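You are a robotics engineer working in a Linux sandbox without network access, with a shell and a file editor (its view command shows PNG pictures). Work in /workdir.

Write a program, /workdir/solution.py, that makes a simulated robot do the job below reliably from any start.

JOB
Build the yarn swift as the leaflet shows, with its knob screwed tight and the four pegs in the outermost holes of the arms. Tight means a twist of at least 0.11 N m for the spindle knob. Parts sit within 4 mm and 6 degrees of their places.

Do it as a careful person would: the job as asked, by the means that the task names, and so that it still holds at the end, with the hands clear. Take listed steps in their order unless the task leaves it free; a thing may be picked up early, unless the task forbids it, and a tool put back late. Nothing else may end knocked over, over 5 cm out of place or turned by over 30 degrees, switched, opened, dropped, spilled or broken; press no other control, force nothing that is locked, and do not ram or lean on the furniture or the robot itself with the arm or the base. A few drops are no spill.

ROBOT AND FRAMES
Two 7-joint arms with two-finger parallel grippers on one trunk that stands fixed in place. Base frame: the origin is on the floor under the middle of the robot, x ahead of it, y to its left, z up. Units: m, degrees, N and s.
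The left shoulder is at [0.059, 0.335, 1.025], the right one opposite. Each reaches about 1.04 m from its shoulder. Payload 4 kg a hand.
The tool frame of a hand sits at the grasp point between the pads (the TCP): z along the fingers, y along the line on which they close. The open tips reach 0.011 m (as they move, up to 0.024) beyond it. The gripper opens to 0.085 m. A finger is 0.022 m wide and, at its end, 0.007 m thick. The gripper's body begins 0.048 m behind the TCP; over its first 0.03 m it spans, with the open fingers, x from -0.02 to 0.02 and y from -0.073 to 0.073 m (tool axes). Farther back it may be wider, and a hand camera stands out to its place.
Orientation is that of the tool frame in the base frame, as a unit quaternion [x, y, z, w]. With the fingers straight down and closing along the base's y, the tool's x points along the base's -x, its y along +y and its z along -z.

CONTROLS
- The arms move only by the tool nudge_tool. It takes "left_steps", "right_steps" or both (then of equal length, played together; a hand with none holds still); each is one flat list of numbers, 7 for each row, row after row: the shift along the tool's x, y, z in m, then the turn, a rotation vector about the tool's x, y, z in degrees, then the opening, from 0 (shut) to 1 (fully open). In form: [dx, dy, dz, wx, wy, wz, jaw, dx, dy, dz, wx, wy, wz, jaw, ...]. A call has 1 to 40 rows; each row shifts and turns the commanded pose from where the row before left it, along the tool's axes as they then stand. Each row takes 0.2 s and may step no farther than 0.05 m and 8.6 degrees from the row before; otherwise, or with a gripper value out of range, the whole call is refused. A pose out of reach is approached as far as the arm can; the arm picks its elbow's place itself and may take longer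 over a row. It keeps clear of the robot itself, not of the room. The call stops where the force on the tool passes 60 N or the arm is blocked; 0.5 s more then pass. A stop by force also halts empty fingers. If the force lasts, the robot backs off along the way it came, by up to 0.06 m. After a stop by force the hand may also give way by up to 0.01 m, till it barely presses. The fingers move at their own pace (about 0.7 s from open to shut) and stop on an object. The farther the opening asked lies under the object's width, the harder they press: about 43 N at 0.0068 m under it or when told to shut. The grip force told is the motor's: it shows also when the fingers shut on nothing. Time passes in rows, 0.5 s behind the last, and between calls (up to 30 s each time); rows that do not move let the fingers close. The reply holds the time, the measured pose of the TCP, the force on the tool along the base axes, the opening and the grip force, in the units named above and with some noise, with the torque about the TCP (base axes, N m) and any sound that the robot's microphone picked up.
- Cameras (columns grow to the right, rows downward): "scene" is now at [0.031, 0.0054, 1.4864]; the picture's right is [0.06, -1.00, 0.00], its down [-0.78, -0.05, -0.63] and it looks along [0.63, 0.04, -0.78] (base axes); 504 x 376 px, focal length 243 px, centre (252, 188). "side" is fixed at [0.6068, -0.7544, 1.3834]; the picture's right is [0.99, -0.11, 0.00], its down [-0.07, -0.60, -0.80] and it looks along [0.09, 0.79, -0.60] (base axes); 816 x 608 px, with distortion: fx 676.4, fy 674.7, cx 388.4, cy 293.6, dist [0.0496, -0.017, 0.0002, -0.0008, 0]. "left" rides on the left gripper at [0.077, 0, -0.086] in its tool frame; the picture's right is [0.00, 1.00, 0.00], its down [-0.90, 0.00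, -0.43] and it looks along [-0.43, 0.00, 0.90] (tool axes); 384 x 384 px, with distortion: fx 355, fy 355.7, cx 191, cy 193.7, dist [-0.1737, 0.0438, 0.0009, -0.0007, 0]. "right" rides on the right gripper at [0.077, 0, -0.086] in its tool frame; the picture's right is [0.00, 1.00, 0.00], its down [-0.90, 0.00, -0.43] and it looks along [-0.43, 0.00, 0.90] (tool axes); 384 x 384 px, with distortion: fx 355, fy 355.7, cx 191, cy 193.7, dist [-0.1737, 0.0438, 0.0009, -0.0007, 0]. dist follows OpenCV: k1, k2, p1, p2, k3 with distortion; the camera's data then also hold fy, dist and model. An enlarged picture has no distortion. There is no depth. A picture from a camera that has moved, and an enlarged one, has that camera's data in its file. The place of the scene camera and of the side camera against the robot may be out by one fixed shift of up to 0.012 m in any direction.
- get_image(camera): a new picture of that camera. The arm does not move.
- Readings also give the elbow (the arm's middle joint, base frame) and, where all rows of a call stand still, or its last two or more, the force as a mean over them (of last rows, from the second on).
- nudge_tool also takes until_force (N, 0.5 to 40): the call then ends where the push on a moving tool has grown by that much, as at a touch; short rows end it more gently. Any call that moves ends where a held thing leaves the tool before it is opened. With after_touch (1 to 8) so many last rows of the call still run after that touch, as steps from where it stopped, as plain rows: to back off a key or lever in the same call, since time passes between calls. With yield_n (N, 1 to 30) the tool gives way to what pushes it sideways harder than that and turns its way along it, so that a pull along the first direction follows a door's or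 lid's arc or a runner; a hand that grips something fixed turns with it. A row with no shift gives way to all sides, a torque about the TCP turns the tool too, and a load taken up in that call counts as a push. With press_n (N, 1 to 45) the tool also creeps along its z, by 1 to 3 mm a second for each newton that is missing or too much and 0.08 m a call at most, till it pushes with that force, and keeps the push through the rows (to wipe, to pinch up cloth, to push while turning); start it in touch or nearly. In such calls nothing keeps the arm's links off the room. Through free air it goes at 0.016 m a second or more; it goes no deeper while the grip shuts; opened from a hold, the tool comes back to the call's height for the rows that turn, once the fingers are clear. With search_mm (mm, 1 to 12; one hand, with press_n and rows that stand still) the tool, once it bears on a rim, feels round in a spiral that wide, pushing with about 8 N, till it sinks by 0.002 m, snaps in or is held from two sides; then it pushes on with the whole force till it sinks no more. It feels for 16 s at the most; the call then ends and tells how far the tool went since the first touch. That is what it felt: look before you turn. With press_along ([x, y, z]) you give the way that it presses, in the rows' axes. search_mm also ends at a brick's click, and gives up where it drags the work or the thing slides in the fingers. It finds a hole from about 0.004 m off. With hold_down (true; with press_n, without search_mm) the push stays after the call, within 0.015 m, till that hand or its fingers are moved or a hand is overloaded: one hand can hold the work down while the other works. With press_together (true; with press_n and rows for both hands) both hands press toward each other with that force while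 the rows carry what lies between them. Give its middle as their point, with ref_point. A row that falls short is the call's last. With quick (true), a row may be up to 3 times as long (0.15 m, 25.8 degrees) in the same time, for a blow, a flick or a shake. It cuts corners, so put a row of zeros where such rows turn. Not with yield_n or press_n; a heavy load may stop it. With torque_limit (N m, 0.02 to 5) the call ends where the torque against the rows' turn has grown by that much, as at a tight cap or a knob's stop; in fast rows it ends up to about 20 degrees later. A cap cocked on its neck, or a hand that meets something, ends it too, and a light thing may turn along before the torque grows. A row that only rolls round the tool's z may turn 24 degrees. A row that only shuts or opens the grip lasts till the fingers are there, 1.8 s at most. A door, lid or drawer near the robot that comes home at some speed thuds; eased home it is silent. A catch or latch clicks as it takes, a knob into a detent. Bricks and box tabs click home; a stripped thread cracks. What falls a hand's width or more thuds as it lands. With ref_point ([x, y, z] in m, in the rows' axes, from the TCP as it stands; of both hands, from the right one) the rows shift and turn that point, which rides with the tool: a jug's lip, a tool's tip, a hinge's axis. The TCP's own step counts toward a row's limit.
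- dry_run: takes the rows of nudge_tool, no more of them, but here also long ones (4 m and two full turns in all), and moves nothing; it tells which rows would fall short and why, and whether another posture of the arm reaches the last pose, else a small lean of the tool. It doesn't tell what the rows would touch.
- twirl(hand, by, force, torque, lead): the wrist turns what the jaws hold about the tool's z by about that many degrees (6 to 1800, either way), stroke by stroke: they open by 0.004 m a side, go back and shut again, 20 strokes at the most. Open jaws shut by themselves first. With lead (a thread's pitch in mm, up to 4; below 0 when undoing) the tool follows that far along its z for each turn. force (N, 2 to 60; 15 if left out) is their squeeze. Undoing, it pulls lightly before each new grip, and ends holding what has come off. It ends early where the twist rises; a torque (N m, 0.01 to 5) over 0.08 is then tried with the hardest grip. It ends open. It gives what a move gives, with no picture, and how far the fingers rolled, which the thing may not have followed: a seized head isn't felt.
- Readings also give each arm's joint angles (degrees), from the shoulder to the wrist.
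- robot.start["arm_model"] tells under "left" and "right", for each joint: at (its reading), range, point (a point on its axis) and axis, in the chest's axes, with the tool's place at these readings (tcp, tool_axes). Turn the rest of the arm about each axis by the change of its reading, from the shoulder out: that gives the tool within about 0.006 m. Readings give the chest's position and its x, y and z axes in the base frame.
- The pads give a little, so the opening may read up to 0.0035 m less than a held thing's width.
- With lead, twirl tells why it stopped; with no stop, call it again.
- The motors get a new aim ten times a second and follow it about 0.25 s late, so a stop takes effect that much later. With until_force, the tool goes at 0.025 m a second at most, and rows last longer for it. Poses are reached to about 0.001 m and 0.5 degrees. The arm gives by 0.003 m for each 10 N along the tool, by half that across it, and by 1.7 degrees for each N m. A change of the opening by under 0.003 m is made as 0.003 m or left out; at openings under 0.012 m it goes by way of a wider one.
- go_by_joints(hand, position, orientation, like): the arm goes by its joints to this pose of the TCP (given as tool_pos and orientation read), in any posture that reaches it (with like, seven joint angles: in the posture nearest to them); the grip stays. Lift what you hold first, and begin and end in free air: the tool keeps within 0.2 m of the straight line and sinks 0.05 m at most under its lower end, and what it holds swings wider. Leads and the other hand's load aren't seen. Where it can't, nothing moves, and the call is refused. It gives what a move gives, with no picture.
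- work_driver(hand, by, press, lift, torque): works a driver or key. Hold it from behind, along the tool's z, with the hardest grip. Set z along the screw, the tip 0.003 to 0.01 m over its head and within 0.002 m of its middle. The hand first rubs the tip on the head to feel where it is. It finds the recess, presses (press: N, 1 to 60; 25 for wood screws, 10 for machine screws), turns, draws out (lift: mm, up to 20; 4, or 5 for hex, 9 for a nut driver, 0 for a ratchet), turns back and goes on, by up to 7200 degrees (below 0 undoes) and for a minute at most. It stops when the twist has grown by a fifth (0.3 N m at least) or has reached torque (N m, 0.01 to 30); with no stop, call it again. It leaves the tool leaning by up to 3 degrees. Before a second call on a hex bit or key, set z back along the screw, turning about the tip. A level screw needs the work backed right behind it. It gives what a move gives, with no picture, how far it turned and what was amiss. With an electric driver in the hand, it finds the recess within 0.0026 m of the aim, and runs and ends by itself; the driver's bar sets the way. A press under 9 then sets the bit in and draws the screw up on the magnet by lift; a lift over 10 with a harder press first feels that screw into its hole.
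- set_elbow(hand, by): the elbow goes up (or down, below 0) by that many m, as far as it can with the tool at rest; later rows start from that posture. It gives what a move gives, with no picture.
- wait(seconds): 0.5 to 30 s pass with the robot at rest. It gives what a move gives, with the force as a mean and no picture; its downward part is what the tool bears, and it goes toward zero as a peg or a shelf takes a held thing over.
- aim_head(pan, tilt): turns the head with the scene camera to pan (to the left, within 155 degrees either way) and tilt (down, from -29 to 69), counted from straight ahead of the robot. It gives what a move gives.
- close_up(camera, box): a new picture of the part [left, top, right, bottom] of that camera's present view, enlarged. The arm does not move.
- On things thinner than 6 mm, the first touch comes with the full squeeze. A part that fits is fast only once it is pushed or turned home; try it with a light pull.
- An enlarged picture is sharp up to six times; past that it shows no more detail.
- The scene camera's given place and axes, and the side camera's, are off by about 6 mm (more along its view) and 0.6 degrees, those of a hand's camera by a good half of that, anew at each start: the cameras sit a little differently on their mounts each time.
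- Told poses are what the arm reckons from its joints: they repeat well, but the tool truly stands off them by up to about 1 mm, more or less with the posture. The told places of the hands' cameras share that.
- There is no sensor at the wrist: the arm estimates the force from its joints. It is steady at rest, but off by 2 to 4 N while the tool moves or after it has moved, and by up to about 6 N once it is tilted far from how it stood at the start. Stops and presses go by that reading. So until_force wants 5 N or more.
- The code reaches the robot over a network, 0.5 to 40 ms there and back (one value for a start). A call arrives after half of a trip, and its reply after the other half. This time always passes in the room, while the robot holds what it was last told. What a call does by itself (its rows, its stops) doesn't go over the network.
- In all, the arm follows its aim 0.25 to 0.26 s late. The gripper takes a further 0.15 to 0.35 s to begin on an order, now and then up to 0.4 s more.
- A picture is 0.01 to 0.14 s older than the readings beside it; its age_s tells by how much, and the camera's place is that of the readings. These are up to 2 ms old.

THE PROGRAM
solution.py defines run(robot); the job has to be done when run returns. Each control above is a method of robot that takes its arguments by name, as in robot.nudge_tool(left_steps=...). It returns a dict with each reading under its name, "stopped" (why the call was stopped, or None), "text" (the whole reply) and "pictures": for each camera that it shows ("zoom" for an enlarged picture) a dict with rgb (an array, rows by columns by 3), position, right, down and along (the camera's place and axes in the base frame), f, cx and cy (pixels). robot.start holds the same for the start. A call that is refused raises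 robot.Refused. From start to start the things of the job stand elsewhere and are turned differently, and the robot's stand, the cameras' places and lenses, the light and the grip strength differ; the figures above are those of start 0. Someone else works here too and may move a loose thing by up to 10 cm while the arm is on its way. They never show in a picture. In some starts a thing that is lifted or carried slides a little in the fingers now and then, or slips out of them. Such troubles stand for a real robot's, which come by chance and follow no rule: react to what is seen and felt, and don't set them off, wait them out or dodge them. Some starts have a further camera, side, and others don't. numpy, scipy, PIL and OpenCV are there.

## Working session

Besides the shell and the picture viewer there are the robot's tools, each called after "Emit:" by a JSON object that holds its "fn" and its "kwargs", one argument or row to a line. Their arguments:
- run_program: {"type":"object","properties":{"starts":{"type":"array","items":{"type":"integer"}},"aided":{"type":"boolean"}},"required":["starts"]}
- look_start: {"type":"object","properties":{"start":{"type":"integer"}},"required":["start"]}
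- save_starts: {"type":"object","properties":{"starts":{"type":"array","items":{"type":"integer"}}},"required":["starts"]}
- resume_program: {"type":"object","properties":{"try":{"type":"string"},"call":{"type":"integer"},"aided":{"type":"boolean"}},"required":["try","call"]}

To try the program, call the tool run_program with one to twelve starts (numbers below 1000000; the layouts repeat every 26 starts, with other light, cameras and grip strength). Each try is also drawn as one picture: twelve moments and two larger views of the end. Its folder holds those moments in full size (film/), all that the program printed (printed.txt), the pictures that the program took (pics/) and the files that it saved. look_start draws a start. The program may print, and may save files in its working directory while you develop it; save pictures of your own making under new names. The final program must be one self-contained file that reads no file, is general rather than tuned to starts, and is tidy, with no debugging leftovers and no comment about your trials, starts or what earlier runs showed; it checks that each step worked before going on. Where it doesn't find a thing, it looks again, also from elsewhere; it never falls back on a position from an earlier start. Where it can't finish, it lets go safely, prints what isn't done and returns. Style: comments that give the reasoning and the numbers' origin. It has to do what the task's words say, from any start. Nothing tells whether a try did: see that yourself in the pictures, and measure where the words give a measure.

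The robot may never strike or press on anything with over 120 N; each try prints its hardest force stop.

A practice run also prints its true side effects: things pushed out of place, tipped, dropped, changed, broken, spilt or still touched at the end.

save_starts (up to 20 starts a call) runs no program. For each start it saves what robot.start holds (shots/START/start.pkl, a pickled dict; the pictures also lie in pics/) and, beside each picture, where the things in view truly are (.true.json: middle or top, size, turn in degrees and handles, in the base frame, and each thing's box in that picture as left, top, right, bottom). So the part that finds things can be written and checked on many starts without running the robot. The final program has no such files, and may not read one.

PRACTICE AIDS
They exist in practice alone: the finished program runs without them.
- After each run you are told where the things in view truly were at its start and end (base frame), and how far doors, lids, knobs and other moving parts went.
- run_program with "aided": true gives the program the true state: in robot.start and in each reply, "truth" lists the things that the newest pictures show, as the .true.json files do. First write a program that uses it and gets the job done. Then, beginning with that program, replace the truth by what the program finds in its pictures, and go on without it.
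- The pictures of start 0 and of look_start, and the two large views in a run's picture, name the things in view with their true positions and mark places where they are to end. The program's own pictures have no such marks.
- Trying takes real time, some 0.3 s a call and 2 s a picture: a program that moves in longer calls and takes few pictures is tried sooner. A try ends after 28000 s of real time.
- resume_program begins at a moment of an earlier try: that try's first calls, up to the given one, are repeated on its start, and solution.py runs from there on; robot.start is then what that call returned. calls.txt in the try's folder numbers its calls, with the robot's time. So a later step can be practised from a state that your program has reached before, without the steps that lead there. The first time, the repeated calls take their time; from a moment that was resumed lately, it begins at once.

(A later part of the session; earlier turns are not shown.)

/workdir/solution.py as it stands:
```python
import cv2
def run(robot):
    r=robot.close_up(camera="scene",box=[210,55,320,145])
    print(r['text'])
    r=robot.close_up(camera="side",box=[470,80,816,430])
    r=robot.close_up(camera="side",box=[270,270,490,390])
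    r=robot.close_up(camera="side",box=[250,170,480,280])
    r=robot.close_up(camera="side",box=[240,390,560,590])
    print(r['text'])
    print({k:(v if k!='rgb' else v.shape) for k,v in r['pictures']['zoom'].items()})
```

View /workdir/runs/003_start0/pics/001_zoom.png

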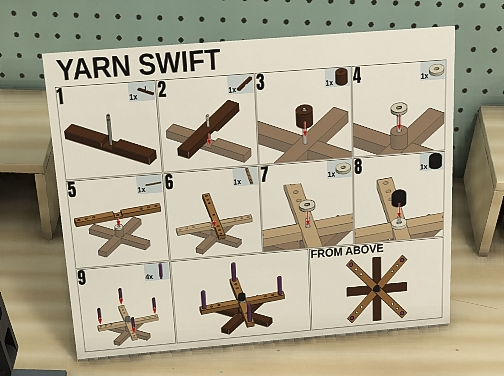

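View /workdir/runs/003_start0/pics/002_zoom.png

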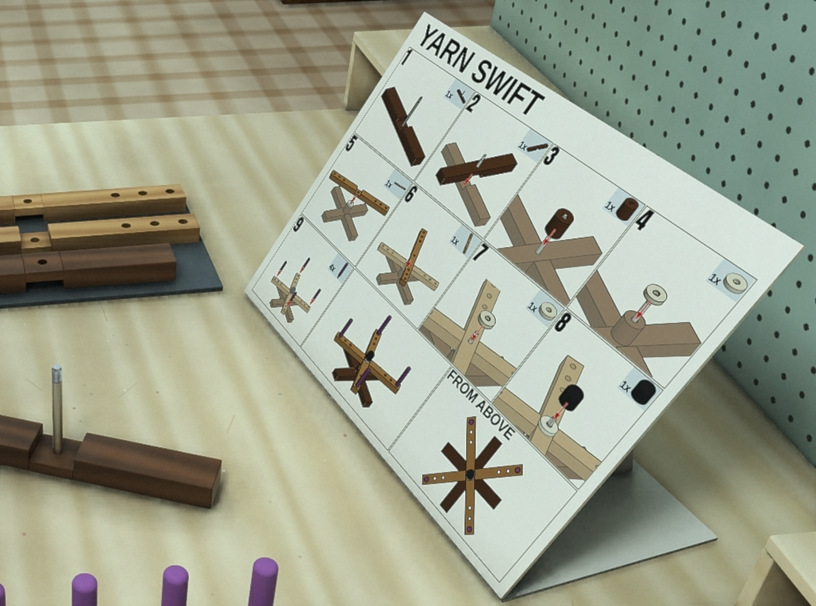

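View /workdir/runs/003_start0/pics/003_zoom.png

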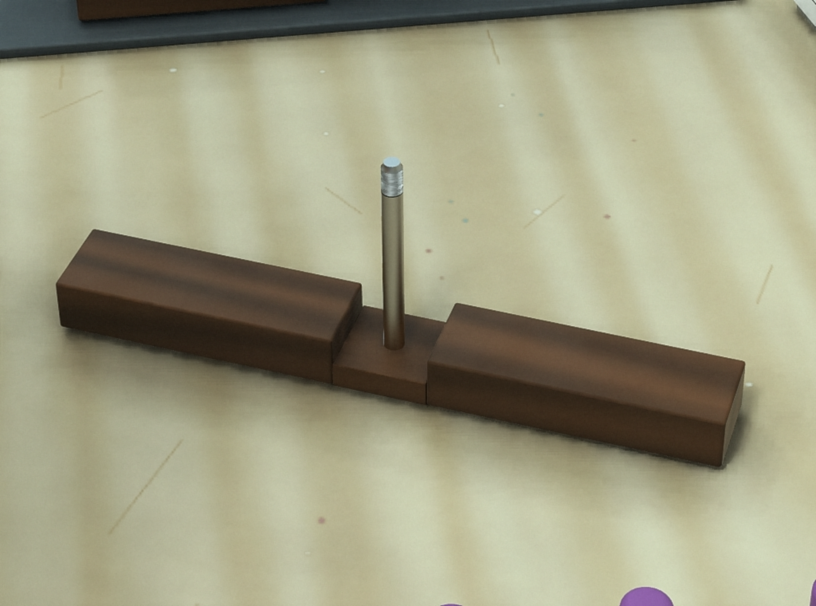

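View /workdir/runs/003_start0/pics/004_zoom.png

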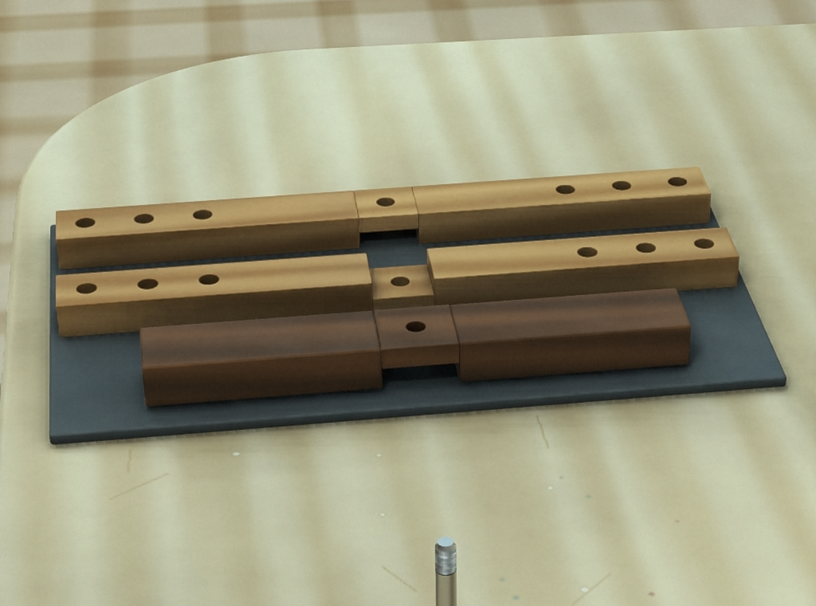

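View /workdir/runs/003_start0/pics/005_zoom.png

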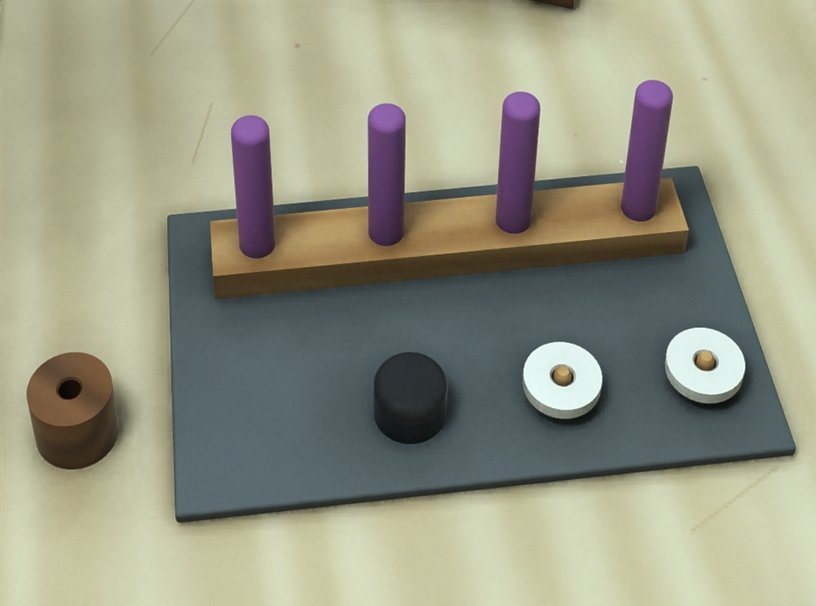

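View /workdir/runs/003_start0/film.png

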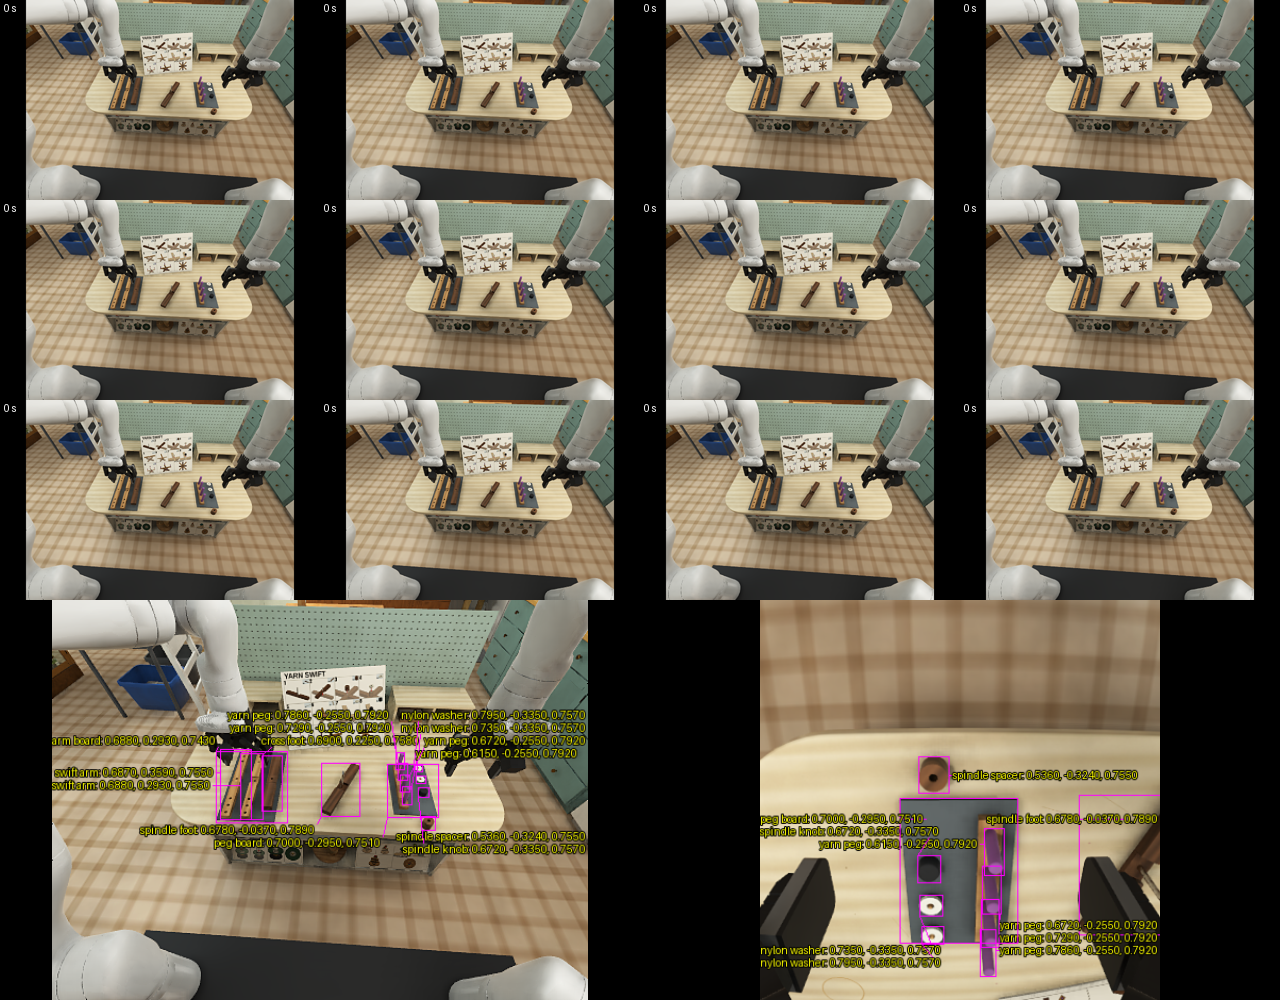

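```bash
mkdir -p /workdir/dev; cd /workdir; cat > dev/lib0.py <<'E'
import numpy as np, cv2, time
from scipy.spatial.transform import Rotation as Rot
np.set_printoptions(precision=4,suppress=True,linewidth=160)
def ori(az,t):
    a,t=np.radians([az,t]); u=np.array([np.cos(a),np.sin(a),0]); k=np.array([0,0,1.])
    x=np.cos(t)*u+np.sin(t)*k; z=np.sin(t)*u-np.cos(t)*k
    return np.column_stack([x,np.cross(z,x),z])
class Arm:
    def __init__(s,robot,name):
        s.robot=robot; s.name=name; s.jaw=1.0; s.read(robot.start)
    def read(s,r):
        n=s.name; s.r=r
        if n+'_tool_pos' not in r: return r
        s.p=np.array(r[n+'_tool_pos']); s.R=Rot.from_quat(r[n+'_orientation']).as_matrix()
        s.F=np.array(r[n+'_force']); s.M=np.array(r[n+'_moment']); s.open=r[n+'_opening']; s.q=np.array(r[n+'_joint angles']); s.gf=r[n+'_grip_force']
        return r
    def rows(s,way,step=0.04,turn=8):
        p,R=s.p,s.R; out=[]
        for P,Q in way:
            P=np.array(P,float); Q=R if Q is None else Q
            w=Rot.from_matrix(R.T@Q).as_rotvec(degrees=True)
            n=max(1,int(np.ceil(max(np.linalg.norm(P-p)/step,np.linalg.norm(w)/turn))))
            d=(P-p)/n
            for i in range(n):
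                out.append([*(R.T@d),*(w/n),s.jaw]); R=R@Rot.from_rotvec(w/n,degrees=True).as_matrix()
            p=P
        return out
    def nudge(s,rows,**kw):
        for i in range(0,len(rows),40):
            r=s.read(s.robot.nudge_tool(**{s.name+'_steps':[float(v) for row in rows[i:i+40] for v in row]},**kw))
            if r['stopped']: print('STOPPED',r['stopped']); break
        return r
    def go(s,P,Q=None,step=0.04,turn=8,**kw):
        r=s.nudge(s.rows([(P,Q)],step,turn),**kw)
        e=0 if Q is None else np.degrees(Rot.from_matrix(s.R.T@Q).magnitude())
        print(f"{r['clock']:.1f}",s.name,'go',np.array(P),'err mm',(s.p-P)*1000,'deg %.2f'%e,'F',s.F,'open',s.open,'q',s.q)
        return r
    def grip(s,w,n=1):
        s.jaw=min(1,w/0.085); r=s.nudge([[0,0,0,0,0,0,s.jaw]]*n); print(s.name,'grip',w,'->',s.open,s.gf); return r
    def joints(s,P,Q,like=None):
        kw={} if like is None else dict(like=[float(v) for v in like])
        r=s.read(s.robot.go_by_joints(hand=s.name,position=[float(v) for v in P],orientation=[float(v) for v in Rot.from_matrix(Q).as_quat()],**kw))
        print(f"{r['clock']:.1f}",s.name,'joints',np.array(P),'err',(s.p-P)*1000,'q',s.q,r['stopped']); return r
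E
cat > dev/e1.py <<'E'
def run(robot):
    L,R=Arm(robot,'left'),Arm(robot,'right')
    r=L.go(L.p+[0,0.05,0],ori(180,0)); print(r['text']); print(r.keys(), r['pictures'].keys())
    L.go([0.55,0.29,1.0],ori(-90,10)); L.go([0.6,0.29,0.98],ori(0,25))
    R.go([0.5,-0.3,1.0],ori(-90,10)); R.go([0.6,-0.3,0.98],ori(0,25))
    r=robot.get_image(camera='left'); print(r['text'],r.keys())
    robot.get_image(camera='right')
    robot.get_image(camera='side')
    robot.get_image(camera='scene')
    L.go([0.65,0.29,0.85],ori(0,25))
    r=robot.close_up(camera='left',box=[0,0,384,384]); print(r['text'],r.keys(),{k:(v if k!='rgb' else v.shape) for k,v in r['pictures']['zoom'].items()})
    r=robot.close_up(camera='left',box=[128,128,256,256]); print(r['text'],r.keys(),{k:(v if k!='rgb' else v.shape) for k,v in r['pictures']['zoom'].items()})
    r=robot.close_up(camera='left',box=[128,28,256,356]); print(r['text'],r.keys(),{k:(v if k!='rgb' else v.shape) for k,v in r['pictures']['zoom'].items()})
    R.go([0.68,-0.3,0.88],ori(0,25))
    robot.close_up(camera='right',box=[0,0,384,384])
    robot.get_image(camera='side')
    R.go([0.68,-0.3,0.98],ori(0,25))
    R.go([0.70,-0.03,0.98],ori(0,70))
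    robot.close_up(camera='right',box=[0,0,384,384])
    robot.get_image(camera='side')
    robot.get_image(camera='scene')
E
cat dev/lib0.py dev/e1.py > solution.py
```

```text
(no output)
```

Emit:
{"fn": "run_program", "kwargs": {
  "starts": [0],
  "aided": true
}}

```text
start 0: the program ran to its end; ended at 14 s after 21 calls; force stops 0; side effects: none; picture: runs/004_start0/film.png
truly, at the start (base frame, m): spindle foot middle [0.678, -0.037, 0.789], turned 156.0 degrees; cross foot middle [0.69, 0.225, 0.758], turned 1.0 degrees; spindle spacer middle [0.536, -0.324, 0.755], turned 141.0 degrees; nylon washer middle [0.735, -0.335, 0.757], turned -90.0 degrees; nylon washer middle [0.795, -0.335, 0.757], turned -90.0 degrees; swift arm middle [0.688, 0.293, 0.755], turned 1.0 degrees; swift arm middle [0.687, 0.359, 0.755], turned 1.0 degrees; yarn peg middle [0.615, -0.255, 0.792], turned -90.0 degrees; yarn peg middle [0.672, -0.255, 0.792], turned -90.0 degrees; yarn peg middle [0.729, -0.255, 0.792], turned -90.0 degrees; yarn peg middle [0.786, -0.255, 0.792], turned -90.0 degrees; spindle knob middle [0.672, -0.335, 0.757], turned 0.0 degrees; arm board middle [0.688, 0.293, 0.743], turned -89.0 degrees; peg board middle [0.7, -0.295, 0.751], turned -90.0 degrees
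truly, at the end (base frame, m): spindle foot middle [0.678, -0.037, 0.789], turned 156.0 degrees; cross foot middle [0.69, 0.225, 0.758], turned 1.0 degrees; spindle spacer middle [0.536, -0.324, 0.755], turned 141.0 degrees; nylon washer middle [0.735, -0.335, 0.757], turned -90.0 degrees; nylon washer middle [0.795, -0.335, 0.757], turned -90.0 degrees; swift arm middle [0.688, 0.293, 0.755], turned 1.0 degrees; swift arm middle [0.687, 0.359, 0.755], turned 1.0 degrees; yarn peg middle [0.615, -0.255, 0.792], turned -90.0 degrees; yarn peg middle [0.672, -0.255, 0.792], turned -90.0 degrees; yarn peg middle [0.729, -0.255, 0.792], turned -90.0 degrees; yarn peg middle [0.786, -0.255, 0.792], turned -90.0 degrees; spindle knob middle [0.672, -0.335, 0.757], turned 0.0 degrees; arm board middle [0.688, 0.293, 0.743], turned -89.0 degrees; peg board middle [0.7, -0.295, 0.751], turned -90.0 degrees
ictures']) dict_keys([])
3.9 left go [0.55 0.29 1.  ] err mm [-0.2 -0.3  0.6] deg 0.08 F [0.3 0.3 1.8] open 0.0853 q [-17.   29.3 -25.   79.8   2.1  72.5  84.3]
6.8 left go [0.6  0.29 0.98] err mm [0.1 0.3 0.4] deg 0.41 F [-1.   0.7 -1. ] open 0.0853 q [  6.6  19.4   2.1 101.5   1.7  33.9  -5.9]
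9.1 right go [ 0.5 -0.3  1. ] err mm [-16.    1.2  24.1] deg 29.38 F [ 0.8  0.6 -0.8] open 0.0853 q [ -30.2   63.7 -111.    86.3   64.7  117.3  175.3]
9.9 right go [ 0.6  -0.3   0.98] err mm [-115.9    1.2   43.4] deg 119.21 F [ 1.2  0.4 -1. ] open 0.0853 q [ -30.2   63.8 -110.9   86.5   64.8  117.3  175.7]
taken dict_keys(['stopped', 'text', 'taken', 'truth', 'pictures'])
11.3 left go [0.65 0.29 0.85] err mm [ 0.   0.1 -0.9] deg 0.36 F [ 0.5 -0.9  1.6] open 0.0853 q [  7.   36.5   3.1 101.4   1.9  17.3  -6.8]
0.89 times; it has an f, cx and cy of its own dict_keys(['stopped', 'text', '0.89 times; it has an f, cx and cy of its own', 'truth', 'pictures']) {'position': array([0.6825, 0.2887, 0.9591]), 'right': array([ 0.0032, -1.    , -0.0043]), 'down': array([-1.    , -0.0033,  0.0095]), 'along': array([-0.0095,  0.0043, -0.9999]), 'f': 317.6, 'cx': 190.4, 'cy': 194.4, 'age_s': 0.022, 'rgb': (384, 384, 3)}
2.96 times; it has an f, cx and cy of its own dict_keys(['stopped', 'text', '2.96 times; it has an f, cx and cy of its own', 'truth', 'pictures']) {'position': array([0.6823, 0.2887, 0.959 ]), 'right': array([ 0.0032, -1.    , -0.0043]), 'down': array([-0.9999, -0.0032,  0.0098]), 'along': array([-0.0099,  0.0043, -0.9999]), 'f': 1052.1, 'cx': 188.8, 'cy': 197.2, 'age_s': 0.042, 'rgb': (384, 384, 3)}
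1.12 times; it has an f, cx and cy of its own dict_keys(['stopped', 'text', '1.12 times; it has an f, cx and cy of its own', 'truth', 'pictures']) {'position': array([0.6822, 0.2887, 0.9588]), 'right': array([ 0.0031, -1.    , -0.0044]), 'down': array([-0.9999, -0.0032,  0.0101]), 'along': array([-0.0101,  0.0043, -0.9999]), 'f': 398.2, 'cx': 190.5, 'cy': 194.4, 'age_s': 0.029, 'rgb': (384, 384, 3)}
12.1 right go [ 0.68 -0.3   0.88] err mm [-195.9    2.1  142.3] deg 119.21 F [ 0.4  0.4 -1.9] open 0.0853 q [ -30.1   63.8 -110.8   86.6   64.8  117.1  175.6]
12.8 right go [ 0.68 -0.3   0.98] err mm [-195.9    2.4   42.2] deg 118.77 F [ 0.2 -0.3 -1.6] open 0.0853 q [ -30.3   63.8 -111.1   87.2   65.1  116.8  175.7]
13.6 right go [ 0.7  -0.03  0.98] err mm [-214.9 -264.8   40.6] deg 126.17 F [-0.1  0.4 -0.6] open 0.0853 q [ -29.3   64.1 -111.2   87.6   66.   117.4  175.2]
```

```bash
cd /workdir; d=$(ls -d runs/* | tail -1); echo $d; cat $d/printed.txt; ls $d/pics
```

```text
runs/004_start0
1.0 left go [0.4985 0.268  1.0348] err mm [-0.3 -0.3 -0.3] deg 0.16 F [-2.7 -2.5  1.8] open 0.0853 q [-22.2  25.6 -46.2  84.1  18.4  78.2 155.1]
clock: 1.0
left_tool_pos: [0.4982, 0.2677, 1.0345]
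left_orientation: [-0.001, 1.0, -0.001, 0.0]
left_force: [-2.7, -2.5, 1.8]
left_moment: [0.42, -0.5, -0.17]
left_opening: 0.0853
left_grip_force: 0.1
left_joint angles: [-22.2, 25.6, -46.2, 84.1, 18.4, 78.2, 155.1]
left_elbow: [0.221, 0.4039, 1.406]
right_tool_pos: [0.4546, -0.2981, 1.0766]
right_orientation: [0.0, 1.0, 0.0, 0.0]
right_force: [0.0, 0.0, 0.0]
right_moment: [-0.01, -0.01, 0.04]
right_opening: 0.0853
right_grip_force: 0.0
right_joint angles: [-45.0, 32.5, -83.5, 86.0, 32.3, 89.9, 142.6]
right_elbow: [0.208, -0.4938, 1.3829]
left joints allow a turn about the tool's z of: [60.0, -360.0]
chest position: [0.0, 0.0001, 1.0247]
chest axes: [[1.0, 0.0, 0.0], [0.0, 1.0, 0.0], [0.0, 0.0, 1.0]]
head pan, tilt: [3.6, 51.2]
dict_keys(['stopped', 'text', 'clock', 'left_tool_pos', 'left_orientation', 'left_force', 'left_moment', 'left_opening', 'left_grip_force', 'left_joint angles', 'left_elbow', 'right_tool_pos', 'right_orientation', 'right_force', 'right_moment', 'right_opening', 'right_grip_force', 'right_joint angles', 'right_elbow', "left joints allow a turn about the tool's z of", 'chest position', 'chest axes', 'head pan, tilt', 'truth', 'pictures']) dict_keys([])
3.9 left go [0.55 0.29 1.  ] err mm [-0.2 -0.3  0.6] deg 0.08 F [0.3 0.3 1.8] open 0.0853 q [-17.   29.3 -25.   79.8   2.1  72.5  84.3]
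6.8 left go [0.6  0.29 0.98] err mm [0.1 0.3 0.4] deg 0.41 F [-1.   0.7 -1. ] open 0.0853 q [  6.6  19.4   2.1 101.5   1.7  33.9  -5.9]
9.1 right go [ 0.5 -0.3  1. ] err mm [-16.    1.2  24.1] deg 29.38 F [ 0.8  0.6 -0.8] open 0.0853 q [ -30.2   63.7 -111.    86.3   64.7  117.3  175.3]
9.9 right go [ 0.6  -0.3   0.98] err mm [-115.9    1.2   43.4] deg 119.21 F [ 1.2  0.4 -1. ] open 0.0853 q [ -30.2   63.8 -110.9   86.5   64.8  117.3  175.7]
taken dict_keys(['stopped', 'text', 'taken', 'truth', 'pictures'])
11.3 left go [0.65 0.29 0.85] err mm [ 0.   0.1 -0.9] deg 0.36 F [ 0.5 -0.9  1.6] open 0.0853 q [  7.   36.5   3.1 101.4   1.9  17.3  -6.8]
0.89 times; it has an f, cx and cy of its own dict_keys(['stopped', 'text', '0.89 times; it has an f, cx and cy of its own', 'truth', 'pictures']) {'position': array([0.6825, 0.2887, 0.9591]), 'right': array([ 0.0032, -1.    , -0.0043]), 'down': array([-1.    , -0.0033,  0.0095]), 'along': array([-0.0095,  0.0043, -0.9999]), 'f': 317.6, 'cx': 190.4, 'cy': 194.4, 'age_s': 0.022, 'rgb': (384, 384, 3)}
2.96 times; it has an f, cx and cy of its own dict_keys(['stopped', 'text', '2.96 times; it has an f, cx and cy of its own', 'truth', 'pictures']) {'position': array([0.6823, 0.2887, 0.959 ]), 'right': array([ 0.0032, -1.    , -0.0043]), 'down': array([-0.9999, -0.0032,  0.0098]), 'along': array([-0.0099,  0.0043, -0.9999]), 'f': 1052.1, 'cx': 188.8, 'cy': 197.2, 'age_s': 0.042, 'rgb': (384, 384, 3)}
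1.12 times; it has an f, cx and cy of its own dict_keys(['stopped', 'text', '1.12 times; it has an f, cx and cy of its own', 'truth', 'pictures']) {'position': array([0.6822, 0.2887, 0.9588]), 'right': array([ 0.0031, -1.    , -0.0044]), 'down': array([-0.9999, -0.0032,  0.0101]), 'along': array([-0.0101,  0.0043, -0.9999]), 'f': 398.2, 'cx': 190.5, 'cy': 194.4, 'age_s': 0.029, 'rgb': (384, 384, 3)}
12.1 right go [ 0.68 -0.3   0.88] err mm [-195.9    2.1  142.3] deg 119.21 F [ 0.4  0.4 -1.9] open 0.0853 q [ -30.1   63.8 -110.8   86.6   64.8  117.1  175.6]
12.8 right go [ 0.68 -0.3   0.98] err mm [-195.9    2.4   42.2] deg 118.77 F [ 0.2 -0.3 -1.6] open 0.0853 q [ -30.3   63.8 -111.1   87.2   65.1  116.8  175.7]
13.6 right go [ 0.7  -0.03  0.98] err mm [-214.9 -264.8   40.6] deg 126.17 F [-0.1  0.4 -0.6] open 0.0853 q [ -29.3   64.1 -111.2   87.6   66.   117.4  175.2]
000_left.json
000_left.png
000_right.json
000_right.png
000_scene.json
000_scene.png
000_side.json
000_side.png
007_left.json
007_left.png
008_right.json
008_right.png
009_side.json
009_side.png
010_scene.json
010_scene.png
012_zoom.json
012_zoom.png
013_zoom.json
013_zoom.png
014_zoom.json
014_zoom.png
016_zoom.json
016_zoom.png
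017_side.json
017_side.png
020_zoom.json
020_zoom.png
021_side.json
021_side.png
022_scene.json
022_scene.png
```

```bash
cd /workdir; cat > dev/mont.py <<'E'
import sys,cv2,numpy as np
def mont(files,out,cols=4,size=384,label=True):
    ims=[]
    for f in files:
        i=cv2.imread(f); s=size/max(i.shape[:2]); i=cv2.resize(i,None,fx=s,fy=s,interpolation=cv2.INTER_AREA if s<1 else cv2.INTER_CUBIC) if s!=1 else i
        c=np.zeros((size,size,3),np.uint8); c[:i.shape[0],:i.shape[1]]=i[:size,:size]
        if label: cv2.putText(c,f.split('/')[-1][:-4],(4,14),0,0.45,(0,0,255),1)
        ims.append(c)
    while len(ims)%cols: ims.append(np.zeros_like(ims[0]))
    cv2.imwrite(out,np.vstack([np.hstack(ims[i:i+cols]) for i in range(0,len(ims),cols)]))
if __name__=='__main__':
    mont(sys.argv[3:],'/workdir/pics/m.png',int(sys.argv[1]),int(sys.argv[2]))
E
p=runs/004_start0/pics; python3 dev/mont.py 3 384 $p/007_left.png $p/012_zoom.png $p/013_zoom.png
```

```text
(no output)
```

View /workdir/pics/m.png

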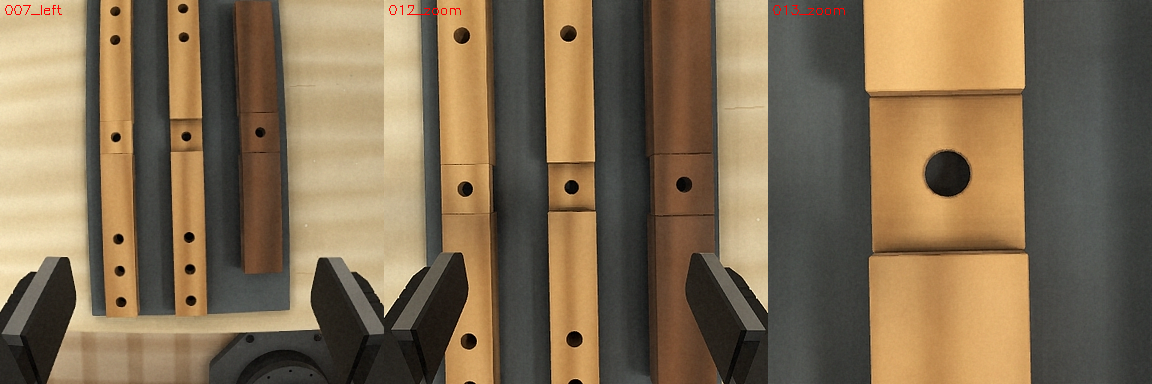

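View /workdir/runs/004_start0/pics/017_side.png

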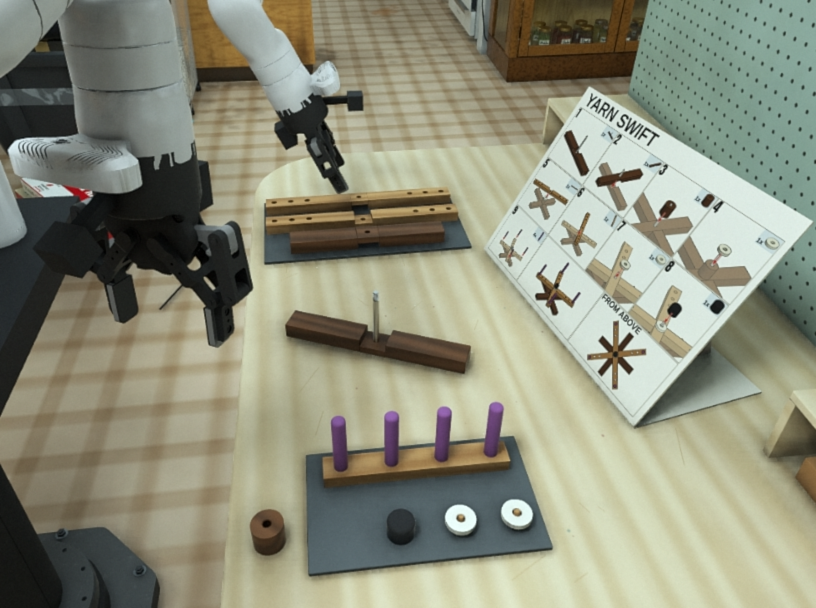

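```bash
cd /workdir; cat >> dev/lib0.py <<'E'
def U(az): return np.array([np.cos(np.radians(az)),np.sin(np.radians(az)),0])
Z=np.array([0,0,1.])
def things(r):
    t=r['truth']; return t['things'] if isinstance(t,dict) else t
def show(r,names=None):
    for t in things(r):
        if names is None or any(n in t['name'] for n in names): print('   T',{k:v for k,v in t.items() if k not in('box','size')})
def find(r,name): return [t for t in things(r) if t['name']==name]
def lower(A,z,step=0.004,f=8):
    r=A.go([A.p[0],A.p[1],z],A.R,step=step,until_force=f); return r
E
cat > dev/e2.py <<'E'
def run(robot):
    L,R=Arm(robot,'left'),Arm(robot,'right')
    like=[0,20,0,100,0,35,0]
    L.joints([0.6,0.3,1.0],ori(0,25),like); R.joints([0.6,-0.3,1.0],ori(0,25),like)
    r=robot.get_image(camera='side'); show(r)
    # leaflet
    R.go([0.72,-0.03,0.95],ori(0,75))
    robot.close_up(camera='right',box=[0,0,384,384])
    robot.close_up(camera='right',box=[60,40,200,180])
    robot.close_up(camera='right',box=[180,40,320,180])
    robot.close_up(camera='right',box=[60,150,200,290])
    robot.close_up(camera='right',box=[180,150,320,290])
    R.go([0.6,-0.3,1.0],ori(0,25))
    t=find(r,'spindle foot')[0]; az=t['yaw']-180; c=np.array(t['centre']); c[2]=0.755
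    g=c-0.065*U(az)
    L.go(g+0.12*Z,ori(az,25)); robot.close_up(camera='left',box=[0,0,384,384])
    L.grip(0.06); L.go(g,ori(az,25),step=0.02); L.grip(0); robot.close_up(camera='left',box=[0,0,384,384]); robot.close_up(camera='side',box=[220,150,520,400])
    L.go(g+0.02*Z,ori(az,25),step=0.01)
    print(robot.wait(seconds=0.6)['text'])
    C=np.array([0.645,-0.01,0.755]); g=C-0.065*U(-90)
    L.go(g+0.02*Z,ori(-90,25)); r=lower(L,0.750); print(r['text']); L.grip(0.06); L.go(g+0.12*Z,ori(-90,25))
    r=robot.close_up(camera='left',box=[0,0,384,384]); show(r)
    r=robot.get_image(camera='side')
    C=np.array(find(r,'spindle foot')[0]['centre'])
    t=find(r,'cross foot')[0]; az=t['yaw']; c=np.array(t['centre']); c[2]=0.762
    g=c-0.06*U(az)
    L.go(g+0.12*Z,ori(az,25)); robot.close_up(camera='left',box=[0,0,384,384])
    L.grip(0.055); L.go(g,ori(az,25),step=0.02); L.grip(0); robot.close_up(camera='left',box=[0,0,384,384])
    L.go(g+0.11*Z,ori(az,25),step=0.02); r=robot.close_up(camera='left',box=[0,0,384,384]); show(r,['cross'])
    g=C-0.06*U(0); g[2]=0.762+0.1
    L.go(g,ori(0,25)); r=robot.close_up(camera='left',box=[100,40,284,224]); show(r,['foot']); robot.close_up(camera='side',box=[220,150,520,400])
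    r=lower(L,0.750); print(r['text']); r=robot.close_up(camera='side',box=[220,150,520,400]); show(r,['foot'])
    L.grip(0.06); L.go(L.p+0.12*Z,L.R);r=robot.close_up(camera='left',box=[0,0,384,384]); show(r,['foot'])
E
cat dev/lib0.py dev/e2.py > solution.py; cat > dev/last.sh <<'E'
#!/bin/bash
cd /workdir; d=$(ls -d runs/* | tail -1); echo $d; cat $d/printed.txt | grep -v -E '^(chest|head|right_elbow|left_elbow|.*joints allow)'; ls $d/pics/*.png | xargs -n1 basename | tr '\n' ' '
E
chmod +x dev/last.sh
```

```text
(no output)
```

Emit:
{"fn": "run_program", "kwargs": {
  "starts": [0],
  "aided": true
}}

```text
start 0: the program ran to its end; ended at 59 s after 41 calls; force stops 0; side effects: none; picture: runs/005_start0/film.png
truly, at the start (base frame, m): spindle foot middle [0.678, -0.037, 0.789], turned 156.0 degrees; cross foot middle [0.69, 0.225, 0.758], turned 1.0 degrees; spindle spacer middle [0.536, -0.324, 0.755], turned 141.0 degrees; nylon washer middle [0.735, -0.335, 0.757], turned -90.0 degrees; nylon washer middle [0.795, -0.335, 0.757], turned -90.0 degrees; swift arm middle [0.688, 0.293, 0.755], turned 1.0 degrees; swift arm middle [0.687, 0.359, 0.755], turned 1.0 degrees; yarn peg middle [0.615, -0.255, 0.792], turned -90.0 degrees; yarn peg middle [0.672, -0.255, 0.792], turned -90.0 degrees; yarn peg middle [0.729, -0.255, 0.792], turned -90.0 degrees; yarn peg middle [0.786, -0.255, 0.792], turned -90.0 degrees; spindle knob middle [0.672, -0.335, 0.757], turned 0.0 degrees; arm board middle [0.688, 0.293, 0.743], turned -89.0 degrees; peg board middle [0.7, -0.295, 0.751], turned -90.0 degrees
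truly, at the end (base frame, m): spindle foot middle [0.644, -0.009, 0.789], turned 90.0 degrees; cross foot middle [0.644, -0.009, 0.752], turned 0.0 degrees; spindle spacer middle [0.536, -0.324, 0.755], turned 141.0 degrees; nylon washer middle [0.735, -0.335, 0.757], turned -90.0 degrees; nylon washer middle [0.795, -0.335, 0.757], turned -90.0 degrees; swift arm middle [0.688, 0.293, 0.755], turned 1.0 degrees; swift arm middle [0.687, 0.359, 0.755], turned 1.0 degrees; yarn peg middle [0.615, -0.255, 0.792], turned -90.0 degrees; yarn peg middle [0.672, -0.255, 0.792], turned -90.0 degrees; yarn peg middle [0.729, -0.255, 0.792], turned -90.0 degrees; yarn peg middle [0.786, -0.255, 0.792], turned -90.0 degrees; spindle knob middle [0.672, -0.335, 0.757], turned 0.0 degrees; peg board middle [0.7, -0.295, 0.751], turned -90.0 degrees; arm board middle [0.688, 0.293, 0.743], turned -89.0 degrees; swift leaflet middle [1.023, 0.003, 0.873], turned -78.0 degrees
.1909  0.1471 -0.2   ] deg 0.21 F [-0.2  0.2 -0.1] open 0.036 q [ 15.   33.4   2.  102.   13.5  21.  -25.9]
   T {'name': 'cross foot', 'centre': [0.689, 0.224, 0.858], 'yaw': 1.0, 'tilt': 0, 'foot_top_z': [0.845, 0.871]}
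50.1 left go [ 0.585 -0.009  0.862] err mm [0.5 0.  0. ] deg 0.12 F [ 0.3 -0.8  0.8] open 0.036 q [ 48.5  41.4  13.3  88.5  13.2  32.  -50. ]
   T {'name': 'spindle foot', 'centre': [0.645, -0.009, 0.789], 'yaw': 90.0, 'tilt': 0, 'foot_top_z': [0.74, 0.838]}
   T {'name': 'cross foot', 'centre': [0.644, -0.01, 0.848], 'yaw': 0.0, 'tilt': 0, 'foot_top_z': [0.836, 0.861]}
STOPPED stopped in row 27 (left hand): the force on the tool changed by as much as was asked; the commanded pose now lies on the row's line, as far along as the tool got
56.1 left go [ 0.5855 -0.009   0.75  ] err mm [ 0.1  0.2 15.5] deg 0.25 F [0.  1.7 0.2] open 0.036 q [ 50.   51.1  15.7  91.6  13.1  19.8 -53.6]
clock: 56.1
left_tool_pos: [0.5856, -0.0088, 0.7655]
left_orientation: [0.976, 0.0, 0.218, 0.0]
left_force: [0.0, 1.7, 0.2]
left_moment: [-0.16, -0.06, -0.22]
left_opening: 0.036
left_grip_force: 42.6
left_joint angles: [50.0, 51.1, 15.7, 91.6, 13.1, 19.8, -53.6]
left_elbow: [0.275, 0.0819, 1.288]
right_tool_pos: [0.6007, -0.2991, 0.9999]
right_orientation: [0.976, 0.001, 0.217, -0.002]
right_force: [-1.2, 0.9, -1.3]
right_moment: [-0.21, -0.16, 0.08]
right_opening: 0.0853
right_grip_force: 0.0
right_joint angles: [6.0, 18.1, 2.7, 99.3, 0.7, 37.6, -4.0]
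right_elbow: [0.191, -0.322, 1.4251]
left joints allow a turn about the tool's z of: [270.0, -180.0]
chest position: [0.0, 0.0001, 1.0247]
chest axes: [[1.0, 0.0, 0.0], [0.0, 1.0, 0.0], [0.0, 0.0, 1.0]]
head pan, tilt: [3.6, 51.2]
stopped in row 27 (left hand): the force on the tool changed by as much as was asked; the commanded pose now lies on the row's line, as far along as the tool got
   T {'name': 'spindle foot', 'centre': [0.644, -0.009, 0.789], 'yaw': 90.0, 'tilt': 0, 'foot_top_z': [0.74, 0.838]}
   T {'name': 'cross foot', 'centre': [0.644, -0.009, 0.752], 'yaw': 0.0, 'tilt': 0, 'foot_top_z': [0.74, 0.764]}
left grip 0.06 -> 0.0601 0.1
59.1 left go [ 0.5856 -0.0089  0.8855] err mm [ 0.1 -0.3  0.1] deg 0.11 F [0.  0.2 0.5] open 0.0601 q [ 48.7  39.4  13.6  87.3  12.5  35.  -48.7]
   T {'name': 'spindle foot', 'centre': [0.644, -0.009, 0.789], 'yaw': 90.0, 'tilt': 0, 'foot_top_z': [0.74, 0.838]}
   T {'name': 'cross foot', 'centre': [0.644, -0.009, 0.752], 'yaw': 0.0, 'tilt': 0, 'foot_top_z': [0.74, 0.764]}
```

```bash
/workdir/dev/last.sh | grep -v '^right_'
```

```text
runs/005_start0
8.4 left joints [0.6 0.3 1. ] err [ 0.2  0.2 -0.2] q [ 4.8 18.3  1.2 98.8  1.9 38.3 -5. ] None
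16.6 right joints [ 0.6 -0.3  1. ] err [ 0.   0.2 -0.1] q [ 3.3 18.2 -0.8 99.1  3.  37.8 -5.8] None
   T {'name': 'spindle foot', 'centre': [0.678, -0.037, 0.789], 'yaw': 156.0, 'tilt': 0, 'foot_top_z': [0.74, 0.838]}
   T {'name': 'cross foot', 'centre': [0.69, 0.225, 0.758], 'yaw': 1.0, 'tilt': 0, 'foot_top_z': [0.746, 0.77]}
   T {'name': 'spindle spacer', 'centre': [0.536, -0.324, 0.755], 'yaw': 141.0, 'tilt': 0, 'foot_top_z': [0.74, 0.77]}
   T {'name': 'nylon washer', 'centre': [0.735, -0.335, 0.757], 'yaw': -90.0, 'tilt': 0, 'foot_top_z': [0.754, 0.76]}
   T {'name': 'nylon washer', 'centre': [0.795, -0.335, 0.757], 'yaw': -90.0, 'tilt': 0, 'foot_top_z': [0.754, 0.76]}
   T {'name': 'swift arm', 'centre': [0.688, 0.293, 0.755], 'yaw': 1.0, 'tilt': 0, 'foot_top_z': [0.746, 0.764]}
   T {'name': 'swift arm', 'centre': [0.687, 0.359, 0.755], 'yaw': 1.0, 'tilt': 180, 'foot_top_z': [0.746, 0.764]}
   T {'name': 'yarn peg', 'centre': [0.615, -0.255, 0.792], 'yaw': -90.0, 'tilt': 0, 'foot_top_z': [0.747, 0.837]}
   T {'name': 'yarn peg', 'centre': [0.672, -0.255, 0.792], 'yaw': -90.0, 'tilt': 0, 'foot_top_z': [0.747, 0.837]}
   T {'name': 'yarn peg', 'centre': [0.729, -0.255, 0.792], 'yaw': -90.0, 'tilt': 0, 'foot_top_z': [0.747, 0.837]}
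   T {'name': 'yarn peg', 'centre': [0.786, -0.255, 0.792], 'yaw': -90.0, 'tilt': 0, 'foot_top_z': [0.747, 0.837]}
   T {'name': 'spindle knob', 'centre': [0.672, -0.335, 0.757], 'yaw': 0.0, 'tilt': 0, 'foot_top_z': [0.746, 0.768]}
   T {'name': 'arm board', 'centre': [0.688, 0.293, 0.743], 'yaw': -89.0, 'tilt': 0, 'foot_top_z': [0.74, 0.746]}
   T {'name': 'peg board', 'centre': [0.7, -0.295, 0.751], 'yaw': -90.0, 'tilt': 0, 'foot_top_z': [0.74, 0.763]}
19.6 right go [ 0.72 -0.03  0.95] err mm [ 1.3 -2.  -1. ] deg 0.61 F [1.  1.1 0.3] open 0.0853 q [ 77.1  67.9  66.2 103.3 -15.2 -19.3 -50.4]
22.7 right go [ 0.6 -0.3  1. ] err mm [ 0.8  0.6 -0.1] deg 0.24 F [-1.1  1.4  0.1] open 0.0853 q [ 5.9 18.1  2.7 99.2  0.7 37.6 -4. ]
25.0 left go [ 0.6186 -0.0106  0.875 ] err mm [ 0.8805 -0.6379 -0.3   ] deg 0.64 F [ 0.2 -0.7  3.5] open 0.0853 q [ 33.   40.7  -0.7  86.4  10.4  28.4 -17.6]
left grip 0.06 -> 0.0605 0.1
28.3 left go [ 0.6186 -0.0106  0.755 ] err mm [ 0.5805 -0.4379  6.3   ] deg 0.38 F [-2.6  1.4 10.2] open 0.0608 q [ 33.9  51.4   1.6  90.2  10.8  13.7 -19. ]
left grip 0 -> 0.036 42.2
31.4 left go [ 0.6186 -0.0106  0.775 ] err mm [-0.9195  0.1621 -9.7   ] deg 0.40 F [ 0.7 -0.5  2.2] open 0.036 q [ 33.5  50.8   1.   90.2  10.6  14.5 -18.8]
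clock: 32.5
left_tool_pos: [0.6175, -0.0107, 0.7654]
left_orientation: [0.955, -0.202, 0.21, 0.049]
left_force: [0.8, -0.5, 1.8]
left_mean force: [0.77, -0.49, 2.0]
left_moment: [0.27, -0.16, 0.05]
left_opening: 0.036
left_grip_force: 41.6
left_joint angles: [33.5, 50.8, 1.0, 90.2, 10.6, 14.5, -18.8]
34.9 left go [0.645 0.055 0.775] err mm [-1.2 -0.2 -0.4] deg 0.49 F [-0.1 -3.7 -2.1] open 0.036 q [ -7.2  67.8 -48.9  69.3  27.4  49.   58.8]
STOPPED stopped in row 6 (left hand): the force on the tool changed by as much as was asked; the commanded pose now lies on the row's line, as far along as the tool got
36.5 left go [0.6438 0.0548 0.75  ] err mm [ 0.3 -0.3 15.3] deg 0.15 F [ 0.5  0.2 -1.3] open 0.036 q [ -7.1  68.6 -48.5  69.3  27.5  48.1  59.1]
clock: 36.5
left_tool_pos: [0.6441, 0.0545, 0.7653]
left_orientation: [0.691, -0.69, 0.15, 0.152]
left_force: [0.5, 0.2, -1.3]
left_moment: [0.15, -0.09, -0.16]
left_opening: 0.036
left_grip_force: 42.1
left_joint angles: [-7.1, 68.6, -48.5, 69.3, 27.5, 48.1, 59.1]
stopped in row 6 (left hand): the force on the tool changed by as much as was asked; the commanded pose now lies on the row's line, as far along as the tool got
left grip 0.06 -> 0.0605 0.0
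38.8 left go [0.645 0.055 0.875] err mm [ 0.3  0.1 -0.2] deg 0.28 F [-0.6 -2.1  0.2] open 0.0605 q [ -7.4  60.1 -51.6  65.2  23.2  59.2  58.4]
   T {'name': 'spindle foot', 'centre': [0.645, -0.009, 0.789], 'yaw': 90.0, 'tilt': 0, 'foot_top_z': [0.74, 0.838]}
   T {'name': 'cross foot', 'centre': [0.69, 0.225, 0.758], 'yaw': 1.0, 'tilt': 0, 'foot_top_z': [0.746, 0.77]}
   T {'name': 'spindle spacer', 'centre': [0.536, -0.324, 0.755], 'yaw': 141.0, 'tilt': 0, 'foot_top_z': [0.74, 0.77]}
   T {'name': 'nylon washer', 'centre': [0.735, -0.335, 0.757], 'yaw': -90.0, 'tilt': 0, 'foot_top_z': [0.754, 0.76]}
   T {'name': 'nylon washer', 'centre': [0.795, -0.335, 0.757], 'yaw': -90.0, 'tilt': 0, 'foot_top_z': [0.754, 0.76]}
   T {'name': 'swift arm', 'centre': [0.688, 0.293, 0.755], 'yaw': 1.0, 'tilt': 0, 'foot_top_z': [0.746, 0.764]}
   T {'name': 'swift arm', 'centre': [0.687, 0.359, 0.755], 'yaw': 1.0, 'tilt': 180, 'foot_top_z': [0.746, 0.764]}
   T {'name': 'yarn peg', 'centre': [0.615, -0.255, 0.792], 'yaw': -90.0, 'tilt': 0, 'foot_top_z': [0.747, 0.837]}
   T {'name': 'yarn peg', 'centre': [0.672, -0.255, 0.792], 'yaw': -90.0, 'tilt': 0, 'foot_top_z': [0.747, 0.837]}
   T {'name': 'yarn peg', 'centre': [0.729, -0.255, 0.792], 'yaw': -90.0, 'tilt': 0, 'foot_top_z': [0.747, 0.837]}
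   T {'name': 'yarn peg', 'centre': [0.786, -0.255, 0.792], 'yaw': -90.0, 'tilt': 0, 'foot_top_z': [0.747, 0.837]}
   T {'name': 'spindle knob', 'centre': [0.672, -0.335, 0.757], 'yaw': 0.0, 'tilt': 0, 'foot_top_z': [0.746, 0.768]}
   T {'name': 'peg board', 'centre': [0.7, -0.295, 0.751], 'yaw': -90.0, 'tilt': 0, 'foot_top_z': [0.74, 0.763]}
   T {'name': 'arm board', 'centre': [0.688, 0.293, 0.743], 'yaw': -89.0, 'tilt': 0, 'foot_top_z': [0.74, 0.746]}
   T {'name': 'swift leaflet', 'centre': [1.023, 0.003, 0.873], 'yaw': -78.0, 'tilt': 0, 'foot_top_z': [0.74, 1.005]}
41.8 left go [0.63  0.224 0.882] err mm [-0.3091 -0.3529  0.2   ] deg 0.50 F [ 0.  -0.8  1. ] open 0.0605 q [ 13.7  32.3   0.4 101.4  14.2  22.6 -26.2]
left grip 0.055 -> 0.0552 0.1
44.6 left go [0.63  0.224 0.762] err mm [ 0.8909 -0.4529  5.9   ] deg 0.57 F [-3.3  0.  13.6] open 0.0561 q [ 19.1  45.2   7.9 105.9  14.7   4.7 -30.3]
STOPPED stopped in row 1 (left hand): the held thing left the tool; the commanded pose is now the measured one
left grip 0 -> 0.036 43.2
48.2 left go [0.63  0.224 0.872] err mm [ 0.1909  0.1471 -0.2   ] deg 0.21 F [-0.2  0.2 -0.1] open 0.036 q [ 15.   33.4   2.  102.   13.5  21.  -25.9]
   T {'name': 'cross foot', 'centre': [0.689, 0.224, 0.858], 'yaw': 1.0, 'tilt': 0, 'foot_top_z': [0.845, 0.871]}
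50.1 left go [ 0.585 -0.009  0.862] err mm [0.5 0.  0. ] deg 0.12 F [ 0.3 -0.8  0.8] open 0.036 q [ 48.5  41.4  13.3  88.5  13.2  32.  -50. ]
   T {'name': 'spindle foot', 'centre': [0.645, -0.009, 0.789], 'yaw': 90.0, 'tilt': 0, 'foot_top_z': [0.74, 0.838]}
   T {'name': 'cross foot', 'centre': [0.644, -0.01, 0.848], 'yaw': 0.0, 'tilt': 0, 'foot_top_z': [0.836, 0.861]}
STOPPED stopped in row 27 (left hand): the force on the tool changed by as much as was asked; the commanded pose now lies on the row's line, as far along as the tool got
56.1 left go [ 0.5855 -0.009   0.75  ] err mm [ 0.1  0.2 15.5] deg 0.25 F [0.  1.7 0.2] open 0.036 q [ 50.   51.1  15.7  91.6  13.1  19.8 -53.6]
clock: 56.1
left_tool_pos: [0.5856, -0.0088, 0.7655]
left_orientation: [0.976, 0.0, 0.218, 0.0]
left_force: [0.0, 1.7, 0.2]
left_moment: [-0.16, -0.06, -0.22]
left_opening: 0.036
left_grip_force: 42.6
left_joint angles: [50.0, 51.1, 15.7, 91.6, 13.1, 19.8, -53.6]
stopped in row 27 (left hand): the force on the tool changed by as much as was asked; the commanded pose now lies on the row's line, as far along as the tool got
   T {'name': 'spindle foot', 'centre': [0.644, -0.009, 0.789], 'yaw': 90.0, 'tilt': 0, 'foot_top_z': [0.74, 0.838]}
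   T {'name': 'cross foot', 'centre': [0.644, -0.009, 0.752], 'yaw': 0.0, 'tilt': 0, 'foot_top_z': [0.74, 0.764]}
left grip 0.06 -> 0.0601 0.1
59.1 left go [ 0.5856 -0.0089  0.8855] err mm [ 0.1 -0.3  0.1] deg 0.11 F [0.  0.2 0.5] open 0.0601 q [ 48.7  39.4  13.6  87.3  12.5  35.  -48.7]
   T {'name': 'spindle foot', 'centre': [0.644, -0.009, 0.789], 'yaw': 90.0, 'tilt': 0, 'foot_top_z': [0.74, 0.838]}
   T {'name': 'cross foot', 'centre': [0.644, -0.009, 0.752], 'yaw': 0.0, 'tilt': 0, 'foot_top_z': [0.74, 0.764]}
000_left.png 000_right.png 000_scene.png 000_side.png 005_side.png 007_zoom.png 008_zoom.png 009_zoom.png 010_zoom.png 011_zoom.png 015_zoom.png 020_zoom.png 021_zoom.png 029_zoom.png 030_side.png 033_zoom.png 037_zoom.png 040_zoom.png 042_zoom.png 043_zoom.png 046_zoom.png 049_zoom.png 
```

```bash
cd /workdir; p=runs/005_start0/pics; python3 dev/mont.py 4 384 $p/007_zoom.png $p/008_zoom.png $p/009_zoom.png $p/010_zoom.png $p/011_zoom.png $p/015_zoom.png $p/020_zoom.png $p/021_zoom.png $p/037_zoom.png $p/040_zoom.png $p/042_zoom.png $p/046_zoom.png
```

```text
(no output)
```

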